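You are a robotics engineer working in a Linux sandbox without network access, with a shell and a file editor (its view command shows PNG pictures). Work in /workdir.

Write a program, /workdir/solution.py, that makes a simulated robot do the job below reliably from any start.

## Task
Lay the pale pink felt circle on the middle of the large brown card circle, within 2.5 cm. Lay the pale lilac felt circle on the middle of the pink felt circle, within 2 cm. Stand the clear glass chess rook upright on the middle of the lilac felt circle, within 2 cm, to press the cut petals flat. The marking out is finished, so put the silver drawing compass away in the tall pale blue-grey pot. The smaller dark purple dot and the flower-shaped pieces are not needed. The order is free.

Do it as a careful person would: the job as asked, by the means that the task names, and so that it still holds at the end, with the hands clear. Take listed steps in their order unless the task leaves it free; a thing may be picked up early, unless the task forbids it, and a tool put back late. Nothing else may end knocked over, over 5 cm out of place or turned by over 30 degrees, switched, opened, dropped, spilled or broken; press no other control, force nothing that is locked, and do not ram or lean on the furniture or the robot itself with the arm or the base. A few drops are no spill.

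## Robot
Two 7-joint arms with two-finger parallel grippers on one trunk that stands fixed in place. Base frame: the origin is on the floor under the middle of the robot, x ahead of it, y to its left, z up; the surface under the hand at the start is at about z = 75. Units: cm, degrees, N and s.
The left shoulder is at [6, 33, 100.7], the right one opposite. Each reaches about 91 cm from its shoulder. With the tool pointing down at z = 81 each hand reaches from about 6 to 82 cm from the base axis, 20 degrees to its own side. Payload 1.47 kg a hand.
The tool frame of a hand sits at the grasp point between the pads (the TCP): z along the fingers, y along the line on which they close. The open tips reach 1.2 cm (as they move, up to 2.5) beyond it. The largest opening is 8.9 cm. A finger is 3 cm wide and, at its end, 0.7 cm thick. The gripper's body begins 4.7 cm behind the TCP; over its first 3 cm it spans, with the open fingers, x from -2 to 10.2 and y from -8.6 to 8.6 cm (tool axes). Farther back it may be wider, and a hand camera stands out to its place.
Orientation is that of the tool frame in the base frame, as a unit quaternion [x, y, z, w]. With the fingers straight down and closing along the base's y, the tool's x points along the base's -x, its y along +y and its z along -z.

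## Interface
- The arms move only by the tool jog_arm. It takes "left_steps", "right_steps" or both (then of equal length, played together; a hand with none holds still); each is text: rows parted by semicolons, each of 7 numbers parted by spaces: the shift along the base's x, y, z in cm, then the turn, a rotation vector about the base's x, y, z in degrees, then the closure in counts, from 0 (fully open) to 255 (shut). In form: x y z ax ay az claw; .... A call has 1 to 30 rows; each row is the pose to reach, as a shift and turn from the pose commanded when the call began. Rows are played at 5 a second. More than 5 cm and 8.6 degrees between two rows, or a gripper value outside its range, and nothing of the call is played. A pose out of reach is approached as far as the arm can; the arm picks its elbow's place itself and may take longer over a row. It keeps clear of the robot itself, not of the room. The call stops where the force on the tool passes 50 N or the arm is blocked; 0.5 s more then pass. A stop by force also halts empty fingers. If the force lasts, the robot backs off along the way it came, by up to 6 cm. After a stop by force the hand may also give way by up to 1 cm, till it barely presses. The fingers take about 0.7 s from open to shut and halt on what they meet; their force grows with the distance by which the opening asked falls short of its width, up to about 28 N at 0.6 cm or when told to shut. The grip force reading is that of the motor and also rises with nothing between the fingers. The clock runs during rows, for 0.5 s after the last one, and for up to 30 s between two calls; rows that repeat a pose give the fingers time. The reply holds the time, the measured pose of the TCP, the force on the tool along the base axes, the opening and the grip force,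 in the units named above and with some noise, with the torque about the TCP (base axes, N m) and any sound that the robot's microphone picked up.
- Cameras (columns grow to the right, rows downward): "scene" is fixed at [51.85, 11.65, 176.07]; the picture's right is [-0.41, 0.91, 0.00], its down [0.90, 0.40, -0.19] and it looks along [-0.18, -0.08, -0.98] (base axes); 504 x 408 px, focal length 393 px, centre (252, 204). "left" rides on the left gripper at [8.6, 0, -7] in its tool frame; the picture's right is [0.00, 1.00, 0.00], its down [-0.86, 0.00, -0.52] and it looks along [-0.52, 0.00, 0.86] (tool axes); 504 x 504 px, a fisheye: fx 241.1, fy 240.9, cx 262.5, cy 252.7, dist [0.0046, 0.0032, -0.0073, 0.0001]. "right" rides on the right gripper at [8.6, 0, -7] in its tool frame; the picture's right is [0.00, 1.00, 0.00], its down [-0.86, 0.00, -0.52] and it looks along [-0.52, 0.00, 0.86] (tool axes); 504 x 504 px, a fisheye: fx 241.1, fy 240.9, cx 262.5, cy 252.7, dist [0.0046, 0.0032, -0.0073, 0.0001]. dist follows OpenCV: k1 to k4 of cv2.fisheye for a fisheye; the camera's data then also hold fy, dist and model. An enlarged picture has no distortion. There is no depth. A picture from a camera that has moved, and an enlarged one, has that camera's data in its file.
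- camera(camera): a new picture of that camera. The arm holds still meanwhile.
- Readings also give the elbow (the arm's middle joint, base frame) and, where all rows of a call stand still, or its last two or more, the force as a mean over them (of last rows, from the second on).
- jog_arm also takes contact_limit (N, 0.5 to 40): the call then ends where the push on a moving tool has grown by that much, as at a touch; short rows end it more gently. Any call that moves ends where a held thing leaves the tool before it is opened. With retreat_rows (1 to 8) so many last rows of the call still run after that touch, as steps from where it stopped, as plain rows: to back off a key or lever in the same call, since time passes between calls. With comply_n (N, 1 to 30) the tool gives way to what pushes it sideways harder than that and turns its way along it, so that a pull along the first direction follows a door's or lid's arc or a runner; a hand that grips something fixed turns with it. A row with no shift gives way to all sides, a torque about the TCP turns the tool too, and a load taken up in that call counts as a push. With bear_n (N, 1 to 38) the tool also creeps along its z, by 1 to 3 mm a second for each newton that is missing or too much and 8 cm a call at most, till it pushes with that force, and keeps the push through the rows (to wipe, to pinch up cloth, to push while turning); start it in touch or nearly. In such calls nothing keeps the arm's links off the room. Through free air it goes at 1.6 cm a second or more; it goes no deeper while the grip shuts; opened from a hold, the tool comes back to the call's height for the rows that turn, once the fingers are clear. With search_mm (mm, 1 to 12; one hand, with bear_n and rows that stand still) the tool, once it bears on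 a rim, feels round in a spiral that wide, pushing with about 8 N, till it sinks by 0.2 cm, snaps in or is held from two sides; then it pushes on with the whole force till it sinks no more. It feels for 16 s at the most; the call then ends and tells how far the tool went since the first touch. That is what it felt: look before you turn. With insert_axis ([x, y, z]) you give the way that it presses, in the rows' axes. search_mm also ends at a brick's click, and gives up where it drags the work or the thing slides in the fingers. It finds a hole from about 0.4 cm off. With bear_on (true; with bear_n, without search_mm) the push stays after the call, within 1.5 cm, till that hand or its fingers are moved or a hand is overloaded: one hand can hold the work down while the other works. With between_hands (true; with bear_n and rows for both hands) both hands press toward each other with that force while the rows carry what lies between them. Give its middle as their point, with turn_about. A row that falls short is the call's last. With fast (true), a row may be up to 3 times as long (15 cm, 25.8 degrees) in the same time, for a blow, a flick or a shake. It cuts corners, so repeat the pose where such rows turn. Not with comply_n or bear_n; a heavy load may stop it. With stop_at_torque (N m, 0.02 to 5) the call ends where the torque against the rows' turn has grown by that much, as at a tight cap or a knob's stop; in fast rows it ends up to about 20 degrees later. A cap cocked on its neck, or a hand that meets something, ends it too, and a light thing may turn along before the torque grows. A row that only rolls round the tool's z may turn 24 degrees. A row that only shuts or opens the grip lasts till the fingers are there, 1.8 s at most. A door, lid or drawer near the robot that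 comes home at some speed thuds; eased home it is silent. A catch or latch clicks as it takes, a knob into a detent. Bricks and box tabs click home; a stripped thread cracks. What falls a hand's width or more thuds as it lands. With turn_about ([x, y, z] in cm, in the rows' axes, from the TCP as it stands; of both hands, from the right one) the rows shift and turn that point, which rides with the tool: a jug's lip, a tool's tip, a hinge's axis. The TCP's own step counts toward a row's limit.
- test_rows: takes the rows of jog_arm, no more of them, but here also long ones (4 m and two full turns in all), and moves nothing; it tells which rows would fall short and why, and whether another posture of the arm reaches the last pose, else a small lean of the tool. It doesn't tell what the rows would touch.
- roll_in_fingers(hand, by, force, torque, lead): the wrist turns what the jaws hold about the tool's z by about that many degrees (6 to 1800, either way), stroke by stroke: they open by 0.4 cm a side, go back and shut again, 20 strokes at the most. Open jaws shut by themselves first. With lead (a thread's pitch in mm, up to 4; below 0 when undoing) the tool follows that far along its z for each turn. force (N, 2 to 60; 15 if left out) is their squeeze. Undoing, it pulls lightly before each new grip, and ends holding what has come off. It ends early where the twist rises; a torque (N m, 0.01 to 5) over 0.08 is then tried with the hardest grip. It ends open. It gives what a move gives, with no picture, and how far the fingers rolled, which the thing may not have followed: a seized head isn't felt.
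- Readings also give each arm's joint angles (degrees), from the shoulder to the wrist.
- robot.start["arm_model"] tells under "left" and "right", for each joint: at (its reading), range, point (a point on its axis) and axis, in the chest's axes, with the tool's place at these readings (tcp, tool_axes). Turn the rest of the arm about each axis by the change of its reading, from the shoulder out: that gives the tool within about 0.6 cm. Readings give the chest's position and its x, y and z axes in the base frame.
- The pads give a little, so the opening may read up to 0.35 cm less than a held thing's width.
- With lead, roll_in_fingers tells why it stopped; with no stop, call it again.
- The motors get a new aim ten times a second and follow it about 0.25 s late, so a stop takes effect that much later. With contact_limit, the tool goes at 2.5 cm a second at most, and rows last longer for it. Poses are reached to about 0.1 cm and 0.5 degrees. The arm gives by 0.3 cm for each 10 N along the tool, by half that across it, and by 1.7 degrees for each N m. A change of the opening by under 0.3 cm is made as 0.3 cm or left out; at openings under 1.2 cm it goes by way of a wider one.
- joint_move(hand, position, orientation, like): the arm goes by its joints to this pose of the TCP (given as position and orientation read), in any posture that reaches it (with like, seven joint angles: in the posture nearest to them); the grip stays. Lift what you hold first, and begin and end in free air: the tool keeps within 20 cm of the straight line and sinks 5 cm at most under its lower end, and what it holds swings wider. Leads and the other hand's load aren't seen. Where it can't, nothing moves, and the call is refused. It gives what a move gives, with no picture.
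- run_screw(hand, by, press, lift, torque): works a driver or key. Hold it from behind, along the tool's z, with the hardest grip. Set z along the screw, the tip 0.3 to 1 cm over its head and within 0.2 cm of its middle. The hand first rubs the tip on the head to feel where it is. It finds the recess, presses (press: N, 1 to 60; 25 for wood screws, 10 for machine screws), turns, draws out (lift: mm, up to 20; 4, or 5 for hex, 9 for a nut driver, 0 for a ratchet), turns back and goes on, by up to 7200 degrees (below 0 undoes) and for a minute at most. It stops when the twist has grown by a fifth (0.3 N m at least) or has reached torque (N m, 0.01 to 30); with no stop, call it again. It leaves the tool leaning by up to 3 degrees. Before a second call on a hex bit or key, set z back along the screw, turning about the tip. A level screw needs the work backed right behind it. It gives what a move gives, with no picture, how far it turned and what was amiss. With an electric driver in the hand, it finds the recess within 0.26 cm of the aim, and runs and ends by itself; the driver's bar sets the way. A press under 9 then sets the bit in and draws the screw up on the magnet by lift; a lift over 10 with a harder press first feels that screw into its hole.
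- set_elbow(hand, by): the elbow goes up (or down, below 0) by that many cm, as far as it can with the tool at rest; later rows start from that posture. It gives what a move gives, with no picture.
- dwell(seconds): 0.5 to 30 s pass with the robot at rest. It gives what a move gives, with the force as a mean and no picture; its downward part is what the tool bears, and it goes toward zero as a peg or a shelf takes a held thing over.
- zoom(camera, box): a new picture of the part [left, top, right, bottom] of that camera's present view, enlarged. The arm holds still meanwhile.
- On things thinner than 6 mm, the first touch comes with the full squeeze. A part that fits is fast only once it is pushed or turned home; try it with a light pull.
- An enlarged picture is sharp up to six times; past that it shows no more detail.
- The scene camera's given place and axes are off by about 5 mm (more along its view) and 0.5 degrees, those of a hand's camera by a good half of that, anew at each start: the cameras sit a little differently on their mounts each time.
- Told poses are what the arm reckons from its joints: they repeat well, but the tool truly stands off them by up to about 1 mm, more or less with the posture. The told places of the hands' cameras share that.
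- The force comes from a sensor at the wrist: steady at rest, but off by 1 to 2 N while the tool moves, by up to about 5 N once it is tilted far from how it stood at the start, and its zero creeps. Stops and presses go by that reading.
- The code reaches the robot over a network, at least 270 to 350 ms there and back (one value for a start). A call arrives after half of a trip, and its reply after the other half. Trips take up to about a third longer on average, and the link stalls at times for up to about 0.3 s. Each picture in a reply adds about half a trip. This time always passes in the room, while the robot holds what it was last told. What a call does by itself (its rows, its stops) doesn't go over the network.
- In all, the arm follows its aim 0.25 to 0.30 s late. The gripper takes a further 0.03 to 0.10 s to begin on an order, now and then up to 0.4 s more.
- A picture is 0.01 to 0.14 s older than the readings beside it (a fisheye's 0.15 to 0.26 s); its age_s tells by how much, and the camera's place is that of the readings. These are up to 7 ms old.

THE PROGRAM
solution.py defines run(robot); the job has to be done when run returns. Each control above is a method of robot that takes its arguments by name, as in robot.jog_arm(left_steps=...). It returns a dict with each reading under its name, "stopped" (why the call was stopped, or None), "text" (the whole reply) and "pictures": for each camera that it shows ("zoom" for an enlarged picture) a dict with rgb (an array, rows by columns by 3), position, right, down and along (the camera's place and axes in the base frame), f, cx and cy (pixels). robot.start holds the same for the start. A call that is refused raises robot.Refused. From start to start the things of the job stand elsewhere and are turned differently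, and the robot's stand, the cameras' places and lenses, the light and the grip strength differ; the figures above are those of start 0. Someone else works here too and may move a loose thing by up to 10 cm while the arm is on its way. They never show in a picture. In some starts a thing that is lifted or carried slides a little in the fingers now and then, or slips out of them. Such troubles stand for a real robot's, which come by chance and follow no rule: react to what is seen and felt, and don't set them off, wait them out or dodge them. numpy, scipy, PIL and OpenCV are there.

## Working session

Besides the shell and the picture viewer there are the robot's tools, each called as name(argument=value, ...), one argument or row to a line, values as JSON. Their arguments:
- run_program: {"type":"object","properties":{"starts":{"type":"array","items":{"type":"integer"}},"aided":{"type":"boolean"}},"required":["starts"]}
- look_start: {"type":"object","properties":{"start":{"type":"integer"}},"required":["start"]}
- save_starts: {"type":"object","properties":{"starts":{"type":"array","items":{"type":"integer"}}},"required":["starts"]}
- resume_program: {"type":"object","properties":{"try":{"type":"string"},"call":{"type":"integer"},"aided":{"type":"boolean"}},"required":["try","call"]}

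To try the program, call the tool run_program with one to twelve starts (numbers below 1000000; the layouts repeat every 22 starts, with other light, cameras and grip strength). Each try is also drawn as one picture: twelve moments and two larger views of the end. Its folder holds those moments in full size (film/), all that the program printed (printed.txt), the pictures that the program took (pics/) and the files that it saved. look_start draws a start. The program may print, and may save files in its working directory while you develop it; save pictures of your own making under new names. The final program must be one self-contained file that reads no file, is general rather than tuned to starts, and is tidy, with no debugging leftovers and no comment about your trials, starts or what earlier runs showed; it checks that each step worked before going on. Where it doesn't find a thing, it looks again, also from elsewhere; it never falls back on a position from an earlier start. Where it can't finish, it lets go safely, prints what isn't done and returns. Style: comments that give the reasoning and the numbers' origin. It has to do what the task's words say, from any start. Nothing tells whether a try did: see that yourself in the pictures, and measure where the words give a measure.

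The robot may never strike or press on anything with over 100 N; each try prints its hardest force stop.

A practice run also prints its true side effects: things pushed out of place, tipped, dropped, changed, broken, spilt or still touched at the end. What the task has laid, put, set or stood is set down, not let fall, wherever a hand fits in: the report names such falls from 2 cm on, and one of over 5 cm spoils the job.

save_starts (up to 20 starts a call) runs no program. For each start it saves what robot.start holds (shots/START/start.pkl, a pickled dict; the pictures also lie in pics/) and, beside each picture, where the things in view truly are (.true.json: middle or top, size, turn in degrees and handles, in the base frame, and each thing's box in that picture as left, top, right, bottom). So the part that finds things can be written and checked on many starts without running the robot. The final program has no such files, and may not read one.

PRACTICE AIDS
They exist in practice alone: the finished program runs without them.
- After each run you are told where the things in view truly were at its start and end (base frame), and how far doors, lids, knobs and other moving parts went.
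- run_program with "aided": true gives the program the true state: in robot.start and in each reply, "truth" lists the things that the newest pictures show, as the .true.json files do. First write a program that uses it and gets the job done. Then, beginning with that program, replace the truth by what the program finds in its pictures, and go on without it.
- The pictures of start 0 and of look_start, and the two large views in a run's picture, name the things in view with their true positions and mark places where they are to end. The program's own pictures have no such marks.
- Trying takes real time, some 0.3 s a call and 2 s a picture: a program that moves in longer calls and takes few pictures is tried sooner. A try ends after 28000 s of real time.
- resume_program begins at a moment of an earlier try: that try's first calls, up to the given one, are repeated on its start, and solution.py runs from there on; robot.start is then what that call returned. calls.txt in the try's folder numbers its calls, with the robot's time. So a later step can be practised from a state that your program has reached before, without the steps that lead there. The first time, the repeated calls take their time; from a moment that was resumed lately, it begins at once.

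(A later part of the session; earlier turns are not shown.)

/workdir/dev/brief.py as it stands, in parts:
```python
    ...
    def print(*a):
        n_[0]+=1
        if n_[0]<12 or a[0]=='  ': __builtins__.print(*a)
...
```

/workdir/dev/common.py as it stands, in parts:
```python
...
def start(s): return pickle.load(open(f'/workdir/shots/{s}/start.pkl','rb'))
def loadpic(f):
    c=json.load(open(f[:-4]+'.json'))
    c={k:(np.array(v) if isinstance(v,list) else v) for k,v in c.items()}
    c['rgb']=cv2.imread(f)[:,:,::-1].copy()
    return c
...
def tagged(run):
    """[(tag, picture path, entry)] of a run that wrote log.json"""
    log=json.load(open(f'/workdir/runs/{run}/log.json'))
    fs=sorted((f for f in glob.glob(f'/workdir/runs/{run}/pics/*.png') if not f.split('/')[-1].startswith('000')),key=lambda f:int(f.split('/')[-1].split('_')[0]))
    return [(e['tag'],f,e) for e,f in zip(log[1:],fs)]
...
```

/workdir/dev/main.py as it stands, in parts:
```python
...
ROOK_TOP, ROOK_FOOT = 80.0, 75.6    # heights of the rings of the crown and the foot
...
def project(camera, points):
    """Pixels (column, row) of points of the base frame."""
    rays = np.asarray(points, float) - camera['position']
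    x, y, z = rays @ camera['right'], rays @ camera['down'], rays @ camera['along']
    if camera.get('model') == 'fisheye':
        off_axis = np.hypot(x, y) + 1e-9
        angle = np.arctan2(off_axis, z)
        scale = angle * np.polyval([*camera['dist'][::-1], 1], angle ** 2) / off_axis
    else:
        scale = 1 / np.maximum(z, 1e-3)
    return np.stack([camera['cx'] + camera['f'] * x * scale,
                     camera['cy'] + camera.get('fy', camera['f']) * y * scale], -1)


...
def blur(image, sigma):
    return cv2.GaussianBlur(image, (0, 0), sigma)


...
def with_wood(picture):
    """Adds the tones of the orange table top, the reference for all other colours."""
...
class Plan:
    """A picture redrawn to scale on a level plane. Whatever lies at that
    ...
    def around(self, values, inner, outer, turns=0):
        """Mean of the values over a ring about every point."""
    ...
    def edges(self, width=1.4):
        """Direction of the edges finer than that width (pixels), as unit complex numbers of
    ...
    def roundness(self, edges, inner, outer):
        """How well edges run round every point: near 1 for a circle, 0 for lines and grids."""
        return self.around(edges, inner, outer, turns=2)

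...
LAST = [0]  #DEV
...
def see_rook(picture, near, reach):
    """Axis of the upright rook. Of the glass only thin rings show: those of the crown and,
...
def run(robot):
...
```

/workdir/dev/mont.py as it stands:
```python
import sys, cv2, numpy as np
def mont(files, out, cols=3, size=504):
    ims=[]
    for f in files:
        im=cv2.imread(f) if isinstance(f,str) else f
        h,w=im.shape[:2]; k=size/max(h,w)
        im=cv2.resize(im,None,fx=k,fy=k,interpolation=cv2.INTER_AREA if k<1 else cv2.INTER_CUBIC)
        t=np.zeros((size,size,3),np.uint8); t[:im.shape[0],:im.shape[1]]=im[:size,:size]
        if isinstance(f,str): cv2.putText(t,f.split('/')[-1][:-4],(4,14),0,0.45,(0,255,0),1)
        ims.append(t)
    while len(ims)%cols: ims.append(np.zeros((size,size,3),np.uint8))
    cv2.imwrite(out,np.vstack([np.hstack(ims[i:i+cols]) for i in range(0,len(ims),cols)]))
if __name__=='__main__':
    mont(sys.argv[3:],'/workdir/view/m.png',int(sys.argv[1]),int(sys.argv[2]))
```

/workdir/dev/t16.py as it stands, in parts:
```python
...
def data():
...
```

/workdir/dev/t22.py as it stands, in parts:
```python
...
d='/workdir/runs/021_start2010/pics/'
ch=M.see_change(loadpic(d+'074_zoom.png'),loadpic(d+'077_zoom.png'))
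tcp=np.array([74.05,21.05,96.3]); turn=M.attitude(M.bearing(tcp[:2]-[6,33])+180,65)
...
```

```bash
cd /workdir/dev; cat > t21.py <<'E'
import sys,glob,os,json
from common import *
import main as M
from main import *
d='/workdir/runs/'+sys.argv[1]+'/pics/'
t=np.array(eval(sys.argv[2]))
fs=sorted(glob.glob(d+'*.png'))
from mont import mont
ims=[]; n=0
for a,b in zip(fs,fs[1:]):
    if b.endswith('zoom.png') and int(os.path.basename(b)[:3])>150:
        w=M.with_wood(loadpic(a)); p=dict(loadpic(b),wood=w['wood'])
        c=p['position']+p['along']*(77.5-p['position'][2])/p['along'][2]
        if abs(c[:2]-t).max()>12: continue
        r=M.see_rook(p,c[:2],10); s=M.LAST[0]
        crown=Plan(p,t,1,2,ROOK_TOP,22); foot=Plan(p,t,1,2,ROOK_FOOT,22)
        cr=crown.roundness(crown.edges(),.68,1.1); fo=foot.roundness(foot.edges(),1.38,1.54)
        op=np.linalg.norm([crown.around(tone, 0.65, 0.85) - crown.around(tone, 1.3, 1.7) for tone in np.moveaxis(crown.tones, -1, 0)], axis=0)
        k=np.unravel_index(np.argmax(cr*crown.within),cr.shape)
        print(os.path.basename(b),c.round(0),None if r is None else r.round(1),round(s,2),'crown %.2f foot %.2f (max %.2f) opaque %.2f'%(cr[k],fo[k],(fo*foot.within).max(),op[k]))
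        u=M.project(p,[*t,78]); im=p['rgb'][:,:,::-1].copy()
        ims+=[im,cv2.getRectSubPix(im,(130,130),tuple(map(float,u)))]
        n+=1
        if n>=6: break
mont(ims,'/workdir/view/m.png',6,240)
E
python3 t21.py 026_start3010 "(51.0,17.2)"
```

```text
166_zoom.png [47. 10. 78.] None 0.28 crown 0.42 foot 0.11 (max 0.25) opaque 0.07
179_zoom.png [62. 10. 78.] None 0.14 crown 0.12 foot -0.00 (max 0.17) opaque 0.20
189_zoom.png [47. 25. 78.] None 0.29 crown 0.46 foot 0.08 (max 0.20) opaque 0.08
215_zoom.png [52. 10. 78.] None 0.24 crown 0.39 foot 0.09 (max 0.21) opaque 0.05
235_zoom.png [52. 25. 78.] None 0.26 crown 0.42 foot 0.11 (max 0.22) opaque 0.05
255_zoom.png [42. 10. 78.] None 0.26 crown 0.46 foot 0.07 (max 0.19) opaque 0.10
```

View /workdir/view/m.png

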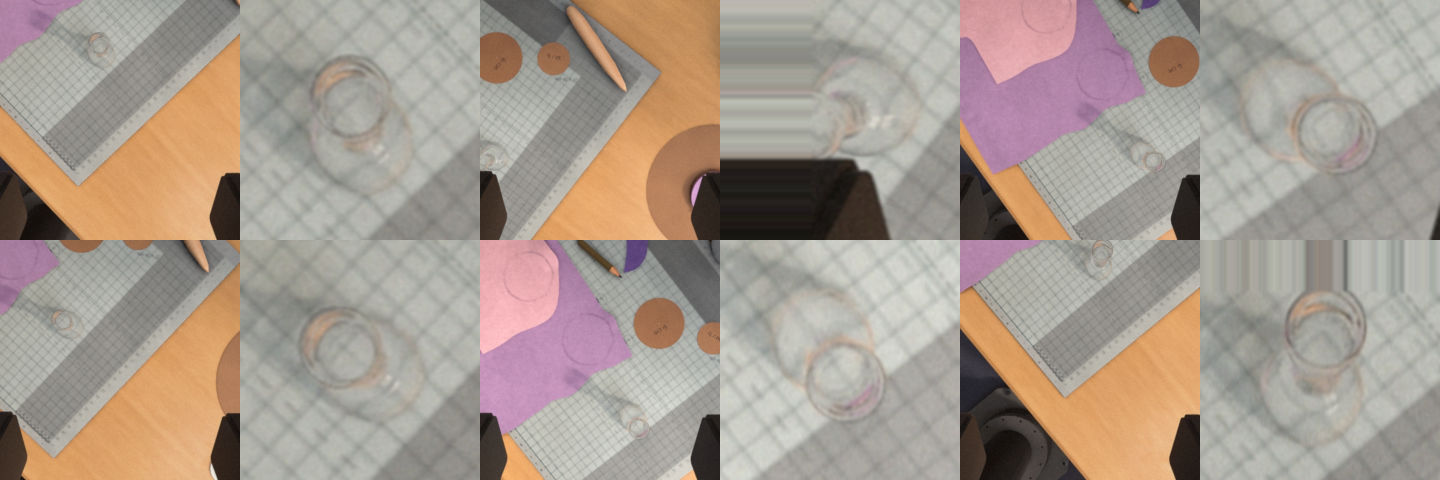

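```bash
cd /workdir/dev; cat t16.py; cat t17.py; ls /workdir/runs | tr '\n' ' ' | sed 's/_start/:/g'; ls /workdir/runs/026_start3010; df -h /tmp | tail -1
```

```text
import sys, glob, os, pickle
from common import *
import main as M
from main import *
def data():
    for run in ['010_start3','010_start8','010_start20']+[f'011_start{s}' for s in (1,7,9,14,17)]:
        for t,f,e in tagged(run):
            if t in ('rook_tile','rook_near','rook_hover','rook_mid','rook_set'):
                p=loadpic(f); w=M.with_wood(loadpic(prev))['wood']
                ray=p['along']+(252-p['cx'])/p['f']*p['right']+(252-p['cy'])/p['f']*p['down']
                c=p['position']+ray*(77.5-p['position'][2])/ray[2]
                yield run[4:]+'/'+f[-12:-9],dict(p,wood=w),c[:2],10 if t=='rook_tile' else 3,e['truth'].get('glass chess rook')
            prev=f
    for r in sorted(glob.glob('/workdir/runs/01[2-9]*')+glob.glob('/workdir/runs/0[2-9]*')):
        run=r.split('/')[-1]; seen=set()
        try: L=logged(run)
        except Exception: continue
        for e,f in L:
            if e['tag']=='see_rook' and run[:3]!='015':
                key=(tuple(np.round(e['near'])),e['reach'],round(json.load(open(f[:-4]+'.json'))['position'][2]))
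                if key not in seen:
                    seen.add(key)
                    p=loadpic(f); p['wood']=M.with_wood(loadpic(prev))['wood']
                    yield run[4:]+'/%d'%e['n'],p,np.array(e['near']),e['reach'],e['truth'].get('glass chess rook')
            prev=f
def one(d):
    name,p,near,reach,t=d
    pc=22
    crown = Plan(p, near, reach, 2, ROOK_TOP, pc); foot = Plan(p, near, reach, 2, ROOK_FOOT, pc)
    c=crown.roundness(crown.edges(), 0.68, 1.1).clip(0); fe=foot.edges(); f=foot.roundness(fe, 1.38, 1.54).clip(0)
    op = np.linalg.norm([crown.around(tone, 0.65, 0.85) - crown.around(tone, 1.3, 1.7) for tone in np.moveaxis(crown.tones, -1, 0)], axis=0)
    f2=maximum_filter(f,5)
    s=(np.cbrt(c*c*f)-(op-0.2).clip(0)*1.5)*crown.within; out=[]
    for i in range(5):
        b=np.unravel_index(s.argmax(),s.shape)
        out.append((name,reach,round(p['position'][2]),t is not None and apart(crown.xy[b],t['centre'])<1,c[b],f[b],f2[b],op[b],crown.xy[b]))
        s[np.linalg.norm(crown.xy-crown.xy[b],axis=-1)<1.5]=0
    if t is not None and abs(near-t['centre'][:2]).max()<reach-.3 and t['centre'][2]<79.5 and not any(o[3] for o in out): print('MISS',name,reach,t['centre'],near.round())
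    return out
if __name__=='__main__':
    from multiprocessing import Pool
    with Pool(2) as P: R=sum(P.imap(one,data()),[])
    pickle.dump(R,open('/tmp/rk.pkl','wb'))
import pickle,numpy as np
R=pickle.load(open('/tmp/rk.pkl','rb'))
has={r[0] for r in R if r[3]}
for kind,sel in (('tile',lambda r:r[1]>6),('near',lambda r:r[1]<=6)):
    for tr in (1,0):
        x=[(np.cbrt(r[4]**2*r[5])-1.5*max(r[7]-.2,0),r) for r in R if sel(r) and r[3]==tr]; x.sort(key=lambda a:a[0]*(1 if tr else -1))
        print(kind,tr,len(x),'max op %.2f'%max(r[7] for s,r in x))
        for s,r in x[:10 if not tr and kind=='tile' else 6]: print('  %.2f %s z%d c %.2f f %.2f f2 %.2f op %.2f'%(s,r[0],r[2],*r[4:8]),r[8].round(), '*' if r[0] in has else '')
003:0 004:0 005:0 006:0 007:0 008:0 009:0 010:20 010:3 010:8 011:1 011:14 011:17 011:7 011:9 012:14 012:2 013:20 013:21 013:4 013:7 015:1009 015:1017 016:1005 016:1009 016:1017 016:7 017:1017 018:10 018:12 018:5 019:1106 019:1111 019:1113 019:1119 020:1106 020:1128 020:1138 020:1140 021:2002 021:2003 021:2004 021:2005 021:2006 021:2007 021:2009 021:2010 022:2010 023:2011 023:2012 023:2013 023:2014 023:2015 023:2016 023:2017 024:2011 024:2016 025:2011 025:2016 026:3008 026:3009 026:3010 026:3011 026:3012 026:3013 calls.txt
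film
film.png
pics
printed.txt
solution.py
/dev/vda        252G  3.5G   78G   5% /
```

```bash
cd /workdir/dev; cat > rk.py <<'E'
"""cached rook views"""
import sys, glob, os, pickle
from common import *
import main as M
from main import *
def unaided(run,t,first=150,limit=30):
    fs=sorted(glob.glob('/workdir/runs/'+run+'/pics/*.png')); n=0
    for a,b in zip(fs,fs[1:]):
        if b.endswith('zoom.png') and int(os.path.basename(b)[:3])>first and n<limit:
            w=M.with_wood(loadpic(a)); p=dict(loadpic(b),wood=w['wood'])
            c=p['position']+p['along']*(77.5-p['position'][2])/p['along'][2]; n+=1
            yield run[4:]+'/'+os.path.basename(b)[:3],p,c[:2],10,{'centre':[*t,77.8]}
if __name__=='__main__':
    import t16
    D=list(t16.data())+list(unaided('026_start3010',(51,17.2),limit=36))
    pickle.dump(D,open('/tmp/rkd.pkl','wb')); print(len(D),sum(d[3]>6 for d in D))
E
python3 rk.py; cat > t24.py <<'E'
import pickle,sys
from rk import *
D=pickle.load(open('/tmp/rkd.pkl','rb'))
def edges(self,s0,width,s2):
    smooth = blur(self.tones, s0)
    detail = (smooth - blur(smooth, width)) * np.float32([1, 1.5, 1.5])
    slope = cv2.Sobel(detail, -1, 1, 0) + 1j * cv2.Sobel(detail, -1, 0, 1)
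    doubled = (slope ** 2).sum(-1)
    energy = blur((abs(slope) ** 2).sum(-1), s2)
    noise = 2 * np.median(energy[self.seen]) + 1e-6 if self.seen.any() else 1
    return (blur(doubled.real, s2) + 1j * blur(doubled.imag, s2)) / (energy + noise)
V=eval(sys.argv[1])
def one(i):
    name,p,near,reach,t=D[i]
    crown = Plan(p, near, reach, 2, ROOK_TOP, 22); foot = Plan(p, near, reach, 2, ROOK_FOOT, 22)
    op = np.linalg.norm([crown.around(tone, 0.65, 0.85) - crown.around(tone, 1.3, 1.7) for tone in np.moveaxis(crown.tones, -1, 0)], axis=0)
    d=np.full(op.shape,99.) if t is None else np.linalg.norm(crown.xy-t['centre'][:2],axis=-1)
    inside=t is not None and abs(near-t['centre'][:2]).max()<reach-1 and t['centre'][2]<79.5
    out=[]
    for v in V:
        c=crown.roundness(edges(crown,*v), 0.68, 1.1).clip(0); f=foot.roundness(edges(foot,*v), 1.38, 1.54).clip(0)
        s=(np.cbrt(c*c*f)-(op-0.2).clip(0)*1.5)*crown.within
        b=np.unravel_index((s*(d>3)).argmax(),s.shape)
        out.append(((s*(d<1)).max() if inside else np.nan,s[b],*crown.xy[b]))
    return out
from multiprocessing import Pool
with Pool(2) as P: R=np.array(P.map(one,range(len(D)),4))
pickle.dump((V,R),open('/tmp/rk2.pkl','wb'))
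wide=np.array([d[3]>6 for d in D]); soft=np.array(['3010' in d[0] for d in D])
for k,v in enumerate(V):
    def lo(m): x=R[m,k,0]; return np.sort(x[~np.isnan(x)])[:7].round(2)
    def hi(m): return np.sort(R[m,k,1])[::-1][:7].round(2)
    print(v,'\n  wide T',lo(wide&~soft),'soft T',lo(soft),'\n  wide F',hi(wide),'q90 %.2f'%np.percentile(R[wide,k,1],90),'\n  near T',lo(~wide),'F',hi(~wide))
E
time OMP_NUM_THREADS=1 python3 t24.py "[(.6,1.4,1),(1,1.8,1),(1.3,2,1.3),(1.6,2.5,1.5)]"
```

```text
299 186
(0.6, 1.4, 1) 
  wide T [0.01 0.33 0.38 0.41 0.44 0.45 0.45] soft T [0.21 0.24 0.25 0.26 0.28 0.29] 
  wide F [0.49 0.42 0.35 0.34 0.34 0.31 0.3 ] q90 0.27 
  near T [0.46 0.48 0.48 0.49 0.49 0.49 0.49] F [0.32 0.29 0.29 0.28 0.28 0.28 0.28]
(1, 1.8, 1) 
  wide T [0.02 0.35 0.39 0.44 0.45 0.47 0.47] soft T [0.27 0.3  0.3  0.32 0.34 0.34] 
  wide F [0.53 0.44 0.44 0.38 0.37 0.37 0.35] q90 0.29 
  near T [0.43 0.44 0.45 0.45 0.45 0.45 0.46] F [0.36 0.33 0.33 0.33 0.32 0.32 0.31]
(1.3, 2, 1.3) 
  wide T [0.02 0.35 0.39 0.43 0.44 0.45 0.47] soft T [0.28 0.31 0.33 0.35 0.36 0.36] 
  wide F [0.54 0.49 0.45 0.43 0.39 0.38 0.38] q90 0.32 
  near T [0.41 0.41 0.41 0.42 0.43 0.43 0.44] F [0.36 0.36 0.36 0.35 0.35 0.34 0.32]
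(1.6, 2.5, 1.5) 
  wide T [0.02 0.35 0.4  0.42 0.43 0.43 0.44] soft T [0.3  0.33 0.35 0.36 0.37 0.38] 
  wide F [0.54 0.53 0.47 0.44 0.44 0.41 0.4 ] q90 0.34 
  near T [0.35 0.37 0.38 0.39 0.4  0.4  0.41] F [0.39 0.38 0.38 0.37 0.35 0.34 0.33]
real	1m14.266s
user	2m11.977s
sys	0m13.781s
```

save_starts(
  starts=[3010,4001,4002,4003,4004,4005,4006,4007,4008,4009,4010,4011,4012,4013,4014,4015,4016,4017,4018,4019],
)

```text
shots/3010: start.pkl, pics/000_scene.true.json, pics/000_right.true.json, pics/000_left.true.json
shots/4001: start.pkl, pics/000_scene.true.json, pics/000_right.true.json, pics/000_left.true.json
shots/4002: start.pkl, pics/000_scene.true.json, pics/000_right.true.json, pics/000_left.true.json
shots/4003: start.pkl, pics/000_scene.true.json, pics/000_right.true.json, pics/000_left.true.json
shots/4004: start.pkl, pics/000_scene.true.json, pics/000_right.true.json, pics/000_left.true.json
shots/4005: start.pkl, pics/000_scene.true.json, pics/000_right.true.json, pics/000_left.true.json
shots/4006: start.pkl, pics/000_scene.true.json, pics/000_right.true.json, pics/000_left.true.json
shots/4007: start.pkl, pics/000_scene.true.json, pics/000_right.true.json, pics/000_left.true.json
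shots/4008: start.pkl, pics/000_scene.true.json, pics/000_right.true.json, pics/000_left.true.json
shots/4009: start.pkl, pics/000_scene.true.json, pics/000_right.true.json, pics/000_left.true.json
shots/4010: start.pkl, pics/000_scene.true.json, pics/000_right.true.json, pics/000_left.true.json
shots/4011: start.pkl, pics/000_scene.true.json, pics/000_right.true.json, pics/000_left.true.json
shots/4012: start.pkl, pics/000_scene.true.json, pics/000_right.true.json, pics/000_left.true.json
shots/4013: start.pkl, pics/000_scene.true.json, pics/000_right.true.json, pics/000_left.true.json
shots/4014: start.pkl, pics/000_scene.true.json, pics/000_right.true.json, pics/000_left.true.json
shots/4015: start.pkl, pics/000_scene.true.json, pics/000_right.true.json, pics/000_left.true.json
shots/4016: start.pkl, pics/000_scene.true.json, pics/000_right.true.json, pics/000_left.true.json
shots/4017: start.pkl, pics/000_scene.true.json, pics/000_right.true.json, pics/000_left.true.json
shots/4018: start.pkl, pics/000_scene.true.json, pics/000_right.true.json, pics/000_left.true.json
shots/4019: start.pkl, pics/000_scene.true.json, pics/000_right.true.json, pics/000_left.true.json
```

```bash
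cd /workdir/dev; cat > t25.py <<'E'
import os,sys
from common import *
def q(rgb):
    g=cv2.cvtColor(rgb,cv2.COLOR_RGB2GRAY).astype(np.float32)
    # sharpness: steepest gradients against those of a blurred copy
    def gr(s):
        b=cv2.GaussianBlur(g,(0,0),s); return np.hypot(cv2.Sobel(b,-1,1,0),cv2.Sobel(b,-1,0,1))
    a,b=gr(.5),gr(2.5); m=(b>np.percentile(b,96))&(a>=cv2.dilate(a,np.ones((3,3)))*.9)
    flat=b<np.percentile(b[g>60],25); flat&=(g>60)&(g<240)
    n=(g-cv2.GaussianBlur(g,(0,0),2))[flat]
    return np.median(a[m]/b[m]),1.48*np.median(abs(n))/np.median(g[flat])*100,np.median(g[g>20])
R=[]
for s in sorted(map(int,os.listdir('/workdir/shots'))):
    p=start(s)['pictures']; R.append((s,*q(p['right']['rgb']),*q(p['left']['rgb'])))
R=np.array(R); np.set_printoptions(suppress=True,linewidth=200)
print('pct',np.percentile(R[:,1:],[0,10,50,90,100],0).round(2))
print(R[R[:,0]==3010].round(2))
for k,n in ((1,'right soft'),(2,'right noisy'),(3,'right dark'),(4,'left soft'),(5,'left noisy')):
    o=np.argsort(R[:,k]*(-1 if 'noisy' in n else 1))[:6]; print(n,[(int(R[i,0]),*R[i,(1 if k<4 else 4):(4 if k<4 else 7)].round(2).tolist()) for i in o])
E
python3 t25.py
```

```text
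pct [[  2.12   0.41 100.     2.     0.48 100.  ]
 [  2.19   0.6  117.3    2.23   0.58 115.  ]
 [  2.66   0.91 141.5    2.62   0.96 134.  ]
 [  2.97   1.41 173.7    3.03   1.62 168.7 ]
 [  3.1    1.9  204.     3.2    2.33 187.  ]]
[[3010.      2.24    1.73  120.      2.38    0.52  128.  ]]
right soft [(4010, 2.12, 0.49, 161.0), (3, 2.13, 0.66, 139.0), (4018, 2.14, 0.93, 122.0), (1010, 2.16, 1.23, 126.0), (1001, 2.16, 0.72, 166.0), (1006, 2.19, 1.11, 159.0)]
right noisy [(4005, 2.47, 1.9, 124.0), (18, 2.69, 1.89, 100.0), (4016, 2.57, 1.74, 125.0), (3010, 2.24, 1.73, 120.0), (10, 2.91, 1.72, 106.0), (1020, 2.23, 1.62, 132.0)]
right dark [(18, 2.69, 1.89, 100.0), (4013, 2.41, 1.11, 102.0), (10, 2.91, 1.72, 106.0), (1002, 2.67, 0.85, 107.0), (1004, 2.62, 1.3, 113.0), (1, 2.3, 0.92, 117.0)]
left soft [(1017, 2.0, 0.99, 144.0), (1018, 2.05, 1.08, 131.0), (4017, 2.07, 1.48, 123.0), (1020, 2.08, 0.66, 123.0), (19, 2.09, 1.23, 133.0), (18, 2.17, 1.01, 110.0)]
left noisy [(4013, 2.71, 2.33, 100.0), (7, 2.66, 2.05, 106.0), (4003, 2.87, 2.02, 107.0), (4005, 2.4, 1.88, 111.0), (0, 3.18, 1.75, 136.0), (1015, 2.45, 1.64, 120.0)]
```

```bash
cd /workdir && wc -l dev/main.py && sed -n 1,330p dev/main.py
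```

```text
905 dev/main.py
"""Stacks two felt circles and a glass rook on a card circle, and puts a compass in its pot.

The left hand stows the compass first, since it may lie on the felt or the card. The right
hand then builds the stack. Both parts run as a loop: look what is still to do, do that one
step, look again. A thing that has slipped or been moved is so simply found and taken anew.
Units are cm, degrees and N, in the base frame.
"""
import contextlib
import itertools
import math

import cv2
import numpy as np
from scipy.ndimage import maximum_filter
from scipy.signal import fftconvolve
from scipy.spatial.transform import Rotation

# Measured sizes of the things.
TABLE = 75.0
CARD_RADIUS = 8.0
FELT_RADIUS = 3.0
POT_RIM, POT_FLOOR = 84.3, 75.6     # heights of the rim and of the inner floor
POT_OUTER, POT_INNER = 3.4, 2.85    # radii
ROOK_TOP, ROOK_FOOT = 80.0, 75.6    # heights of the rings of the crown and the foot
LEG, HANDLE = 8.9, 2.0              # lengths on the compass, from its pivot
GREY = np.array([-0.28, 0.37])      # red and blue tone of grey things, against the wood

# The hand.
STROKE = 8.9                        # widest opening
FINGERTIP = 2.6                     # reach of the nearly shut fingers beyond the TCP
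CAMERA = np.array([8.6, 0, -7])     # in the tool frame
CAMERA_REACH = 78                   # from the shoulder, looking down
UPRIGHT_REACH = 68                  # of the TCP from the shoulder, at the table
REACH_PER_DEGREE = 0.4              # what the hand gains by leaning outward
HELD_PIVOT = np.array([0.5, 0, 2.15])   # the held compass's pivot, in the tool frame

# Heights of the TCP.
SURVEY = 98                         # the camera is 30 cm over the table
HOVER = 91                          # the fingertips clear the pot and the glue gun
CLOSE = 84                          # they just clear the rook, and hide nothing under them

MIDDLE = np.array([46.0, 0.0])      # of the part of the table that the hands reach
# The stack from the bottom, and how far off the middle of the one below each layer may lie:
# what the task allows, less 0.4 cm for the error of the measurement.
LAYERS = ('card', 'pink', 'lilac', 'rook')
LIMITS = {'pink': 2.1, 'lilac': 1.6, 'rook': 1.6}


class Trouble(Exception):
    """A step has not gone as planned."""


class OutOfReach(Trouble):
    """The arm has fallen short of a pose, without touching anything."""


# ------------------------------------------------------------------ geometry

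def unit(angle):
    return np.array([math.cos(math.radians(angle)), math.sin(math.radians(angle))])


def bearing(vector):
    return math.degrees(math.atan2(vector[1], vector[0]))


def apart(a, b):
    """Distance between two places, seen from above."""
    return math.hypot(a[0] - b[0], a[1] - b[1])


def attitude(yaw, pitch=0):
    """The tool's orientation. At pitch 0 it points down, with its camera on the side
    opposite to the bearing yaw; a positive pitch swings the fingers to that side."""
    return Rotation.from_euler('ZY', [yaw, pitch], degrees=True) * Rotation.from_quat([0, 1, 0, 0])


def project(camera, points):
    """Pixels (column, row) of points of the base frame."""
    rays = np.asarray(points, float) - camera['position']
    x, y, z = rays @ camera['right'], rays @ camera['down'], rays @ camera['along']
    if camera.get('model') == 'fisheye':
        off_axis = np.hypot(x, y) + 1e-9
        angle = np.arctan2(off_axis, z)
        scale = angle * np.polyval([*camera['dist'][::-1], 1], angle ** 2) / off_axis
    else:
        scale = 1 / np.maximum(z, 1e-3)
    return np.stack([camera['cx'] + camera['f'] * x * scale,
                     camera['cy'] + camera.get('fy', camera['f']) * y * scale], -1)


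def held_compass(sag, slide, lengths):
    """Points on the two legs of the held compass, in the tool frame. The legs, 16 degrees
    apart, run along the tool's -x, unless they have sagged toward its z or slid outward."""
    cos, sin = unit(sag)
    lengths = np.asarray(lengths, float)[:, None]
    middle = HELD_PIVOT + (lengths + slide) * [-cos, 0, sin]
    return np.stack([middle + lengths * [0, side * 0.14, 0] for side in (-1, 1)])


def deepest_fit(sag, slide):
    """Pitch, and the TCP's place beyond the pot's axis and its height, that bring the points
    of the compass nearest to the foot of the pot's near wall, while the hand keeps clear.
    A corner of the fingers then dips into the mouth, the points have about 1.5 cm left
    to sink, and the compass comes to lean across the pot."""
    legs = held_compass(sag, slide, np.linspace(0, LEG, 19))[0]
    # Lower edge and end of a finger as it stands when it has let go, and the gripper's body.
    edge = [(-1.5, 1.7, z) for z in np.linspace(-4.7, FINGERTIP, 19)]
    end = [(x, 1.7, FINGERTIP) for x in np.linspace(-1.5, 1.5, 9)]
    points = np.vstack([legs, edge, end, [(-2.2, 5, -4.7), (-2.2, 5, -12)]])
    room = np.where(np.arange(len(points)) < len(legs), POT_INNER - 0.1, POT_INNER - 0.4)
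    beyond, height = np.meshgrid(np.arange(-6, 4, 0.1), np.arange(83, 97, 0.1))
    fits = []
    for pitch in range(0, 76, 2):
        x, y, z = attitude(180, pitch).apply(points).T
        x, z = x + beyond[..., None], z + height[..., None]
        clear = ((z > POT_RIM + 0.2) | (np.hypot(x, y) < room)).all(-1)
        cost = abs(x[..., len(legs) - 1] + POT_INNER) + abs(z[..., len(legs) - 1] - POT_FLOOR - 0.3)
        best = np.argmin(np.where(clear, cost, np.inf))
        fits.append((cost.flat[best], pitch, beyond.flat[best], height.flat[best]))
    return min(fits)[1:]


# -------------------------------------------------------------------- vision

def blur(image, sigma):
    return cv2.GaussianBlur(image, (0, 0), sigma)


def tones(rgb):
    """Brightness, red against green and blue against green, as logarithms:
    exposure and colour cast then only add a constant to each."""
    red, green, blue = np.moveaxis(np.log(rgb.astype(np.float32) + 10), -1, 0)
    return np.stack([green, red - green, blue - green], -1)


def background(image, width):
    """Tones without whatever is narrower than half that width (pixels)."""
    middle = np.median(image.reshape(-1, 3), 0)
    coarse = np.clip((image - middle) * 80 + 128.5, 0, 255).astype(np.uint8)
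    return (cv2.medianBlur(coarse, int(width) | 1) - np.float32(128)) / 80 + middle


def with_wood(picture):
    """Adds the tones of the orange table top, the reference for all other colours."""
    pixels = tones(picture['rgb'][::3, ::3]).reshape(-1, 3)
    bright, red, blue = pixels.T
    wood = pixels[(bright > 4.2) & (red > 0.12) & (blue < -0.26)]
    usual = np.float32([5.15, 0.26, -0.35])
    return dict(picture, wood=np.median(wood, 0) if len(wood) > 200 else usual)


class Plan:
    """A picture redrawn to scale on a level plane. Whatever lies at that
    height has its true shape and size there, from any point of view."""

    def __init__(self, picture, centre, reach, margin, height, per_cm):
        half = int((reach + margin) * per_cm)
        steps = np.arange(-half, half + 1) / per_cm
        self.per_cm = per_cm
        self.xy = np.stack(np.meshgrid(centre[0] + steps, centre[1] + steps), -1)
        self.within = (abs(self.xy - centre[:2]) <= reach).all(-1)
        points = np.dstack([self.xy, np.full(self.xy.shape[:2], height)])
        pixels = project(picture, points).astype(np.float32)
        rgb = cv2.remap(picture['rgb'].astype(np.float32), pixels, None, cv2.INTER_CUBIC,
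                        borderMode=cv2.BORDER_REPLICATE)
        self.tones = tones(rgb.clip(0, 255)) - picture['wood']
        rows, columns = picture['rgb'].shape[:2]
        rays = points - picture['position']
        rays /= np.linalg.norm(rays, axis=-1, keepdims=True)
        # Under 24 degrees to the plane, the view is too smeared.
        self.seen = ((pixels > 1) & (pixels < [columns - 2, rows - 2])).all(-1) & (rays[..., 2] < -0.4)
        if picture.get('model') == 'fisheye':
            # The lens ends 60 degrees off its axis; the gripper's body begins 34 under it.
            ahead = rays @ picture['along']
            self.seen &= (ahead > 0.5) & (rays @ picture['down'] < 0.68 * ahead)

    def offsets(self, reach):
        half = int(reach * self.per_cm) + 2
        y, x = np.mgrid[-half:half + 1, -half:half + 1] / self.per_cm
        return x, y

    def around(self, values, inner, outer, turns=0):
        """Mean of the values over a ring about every point."""
        x, y = self.offsets(outer)
        radius = np.hypot(x, y)
        weight = (np.clip((radius - inner) * self.per_cm + 0.5, 0, 1)
                  * np.clip((outer - radius) * self.per_cm + 0.5, 0, 1))
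        kernel = weight / weight.sum() * np.exp(-1j * turns * np.arctan2(y, x))
        return fftconvolve(values * self.seen, kernel, 'same').real

    def edges(self, width=1.4):
        """Direction of the edges finer than that width (pixels), as unit complex numbers of
        the doubled angle. The faint rings of glass so count as much as strong outlines."""
        smooth = blur(self.tones, 0.6)
        detail = (smooth - blur(smooth, width)) * np.float32([1, 1.5, 1.5])
        slope = cv2.Sobel(detail, -1, 1, 0) + 1j * cv2.Sobel(detail, -1, 0, 1)
        doubled = (slope ** 2).sum(-1)
        energy = blur((abs(slope) ** 2).sum(-1), 1)
        noise = 2 * np.median(energy[self.seen]) + 1e-6 if self.seen.any() else 1
        return (blur(doubled.real, 1) + 1j * blur(doubled.imag, 1)) / (energy + noise)

    def roundness(self, edges, inner, outer):
        """How well edges run round every point: near 1 for a circle, 0 for lines and grids."""
        return self.around(edges, inner, outer, turns=2)

    def peak(self, score, least):
        """Place of the highest summit within reach, between the pixels; None if it is too low."""
        summits = score * (self.within & (score == maximum_filter(score, self.per_cm)))
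        best = np.unravel_index(np.argmax(summits), score.shape)
        LAST[0] = summits[best]  #DEV
        if summits[best] < least:
            return None
        near = np.linalg.norm(self.xy - self.xy[best], axis=-1) < 0.8
        weight = np.maximum(score - 0.85 * score[best], 0) * near
        return (self.xy * weight[..., None]).sum((0, 1)) / weight.sum()


LAST = [0]  #DEV
def see_card(picture, near, reach):
    """Middle of the brown disc of 16 cm; no other has that size."""
    plan = Plan(picture, near, reach, CARD_RADIUS + 1, TABLE, 4)
    _, red, blue = np.moveaxis(blur(plan.tones, 1), -1, 0)
    brown = (abs(red) < 0.2) & (abs(blue - 0.12) < 0.15)
    edges = plan.edges(4)
    # From close by, the error in the camera's height changes the size by 3 %.
    score = np.max([plan.roundness(edges, CARD_RADIUS * size - 0.2, CARD_RADIUS * size + 0.2)
                    for size in (0.97, 1, 1.03)], 0)
    return plan.peak(score * (plan.around(brown, 4, 7.5) > 0.5), 0.4)


def see_felt(picture, near, reach, lilac):
    """Middle of the pink or the lilac disc of 6 cm.

    Against the wood, (red, blue) is about (0, 0.47) for pink and (-0.06, 0.64) for lilac;
    purple has (0, 1.0), and the flowers have more red. Under the lamp, pink may burn out to
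    white and lilac fade toward pink. So the two classes overlap, and of two discs in view
    the more violet one counts as the lilac. The white dot is too small, and the felt
    sheets go on beyond a disc's rim."""
    plan = Plan(picture, near, reach, 4.5, TABLE + 0.3, 6)
    bright, red, blue = np.moveaxis(blur(plan.tones, 1), -1, 0)
    white = np.percentile(tones(picture['rgb'])[..., 0], 99.9) - picture['wood'][0]
    burnt = (bright > white - 0.16) & (red < -0.13) & (blue > 0.25)
    tinted = (red + blue > 0.2) & (red < 0.13) & (blue > 0.28) & (blue < 0.82) & (bright > -0.65)
    violet = blue - 0.4 * red
    if lilac:
        felt = np.where(burnt, 0.3, tinted * np.clip((violet - 0.42) / 0.13, 0, 1))
    else:
        felt = np.where(burnt, 1, tinted * np.clip((0.6 - violet) / 0.12, 0, 1))
    score = plan.around(felt, 1.2, FELT_RADIUS) - 2 * plan.around(felt, FELT_RADIUS + 0.4, 4.2)
    return plan.peak(score, 0.48)


def see_pot(picture, near, reach):
    """Middle of the pot's mouth: a pale grey ring round a dark floor."""
    plan = Plan(picture, near, reach, POT_OUTER + 1, POT_RIM, 7)
    bright = plan.tones[..., 0]
    grey = np.linalg.norm(plan.tones[..., 1:] - GREY, axis=-1) < 0.22
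    rim = plan.around(grey & (bright > -0.5), POT_INNER + 0.1, POT_OUTER - 0.1)
    floor = plan.around(grey & (bright < -0.55), -1, POT_INNER - 0.2)
    ring = plan.roundness(plan.edges(), POT_INNER - 0.1, POT_OUTER + 0.1)
    return plan.peak(ring * rim * np.clip(floor / 0.2, 0, 1), 0.4)


def pot_is_filled(picture, pot):
    """Whether bright legs cross the dark floor of the pot, seen from straight above.
    The compass covers a tenth of it or more; the empty floor is evenly dark."""
    plan = Plan(picture, pot, POT_INNER, 0, POT_FLOOR, 15)
    floor = blur(plan.tones[..., 0], 1)[np.linalg.norm(plan.xy - pot, axis=-1) < POT_INNER - 0.4]
    LAST[0] = np.mean(floor > np.median(floor) + 0.3)  #DEV
    return np.mean(floor > np.median(floor) + 0.3) > 0.025


def see_rook(picture, near, reach):
    """Axis of the upright rook. Of the glass only thin rings show: those of the crown and,
    fainter and 4.4 cm under them, that of the foot. Together they score 0.45 or more from
    close by, and 0.33 or more in a wide view. A button is as round as the crown, but the
    ground does not show through it; that is tried off the middle, where the lamp may glare."""
    crown = Plan(picture, near, reach, 2, ROOK_TOP, 22)
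    foot = Plan(picture, near, reach, 2, ROOK_FOOT, 22)
    rings = np.cbrt(crown.roundness(crown.edges(), 0.68, 1.1).clip(0) ** 2
                    * foot.roundness(foot.edges(), 1.38, 1.54).clip(0))
    opaque = np.linalg.norm([crown.around(tone, 0.65, 0.85) - crown.around(tone, 1.3, 1.7)
                             for tone in np.moveaxis(crown.tones, -1, 0)], axis=0)
    return crown.peak(rings - 1.5 * (opaque - 0.2).clip(0), 0.38 if reach <= 5 else 0.31)


def silver_bars(plan):
    """How much each point looks like a thin silver bar, from 0 to 1: greyer than the ground
    about it or, where the ground is grey too, lighter or warmer. Shadows are neither. A strip
    of the mat is too cold, with a red of -0.32; silver has -0.22, unless it glares."""
    own = blur(plan.tones, 0.06 * plan.per_cm)
    ground = background(own, 2.5 * plan.per_cm)
    colour, ground_colour = (np.linalg.norm(t[..., 1:] - GREY, axis=-1) for t in (own, ground))
    greyer = (ground_colour - colour) / np.maximum(ground_colour, 0.25) / 0.7
    lighter, warmer, _ = np.moveaxis(own - ground, -1, 0)
    contrast = np.maximum(lighter / 0.2, warmer / 0.08) * (ground_colour < 0.2) * (colour < 0.3)
    metal = np.maximum((own[..., 1] + 0.31) / 0.05, (own[..., 0] - 0.2) / 0.15)
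    return (np.maximum(greyer, contrast).clip(0, 1) * metal.clip(0, 1) * plan.seen).astype(np.float32)


def compass_kernel(plan, heading, spread):
    """Takes the mean over the compass's outline, less the mean over a margin round it.
    Between the legs the margin counts fourfold, to tell them from a solid wedge."""
    x, y = plan.offsets(LEG + 1)
    outside = np.hypot(x, y) - 0.6      # the hub
    for angle, length, width in ((heading, HANDLE, 0.22),
                                 (heading + 180 - spread / 2, LEG, 0.33),
                                 (heading + 180 + spread / 2, LEG, 0.33)):
        cos, sin = unit(angle)
        ahead = np.clip(x * cos + y * sin, 0, length)
        taper = 1 - 0.8 * (ahead / LEG) ** 2
        outside = np.minimum(outside, np.hypot(x - ahead * cos, y - ahead * sin) - width * taper)
    inside = np.clip(0.5 - outside * plan.per_cm, 0, 1)
    between = abs((np.degrees(np.arctan2(y, x)) - heading) % 360 - 180) < spread / 2
    margin = ((outside > 0.15) & (outside < 0.8)) * (1 + 3 * between)
    return (inside / inside.sum() - margin / margin.sum()).astype(np.float32)


def see_compass(picture, near, reach):
    """The lying compass: x and y of its pivot, and the bearing of its head. Its legs lie
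    48 degrees apart, and 16 once the fingers have pressed them together. A wide view is
    only a lead, so it may score less than the close ones that follow it."""
    least = 0.52 if reach <= 5 else 0.43
    headings, spreads = np.arange(0, 360, 5), (16, 26, 37, 48)
    for per_cm in (4, 10):      # coarsely, then finely about the best fit
        plan = Plan(picture, near, reach, LEG + 1.5, TABLE + 0.5, per_cm)
        bars = silver_bars(plan)
        fits = []
        for heading, spread in itertools.product(headings, spreads):
```

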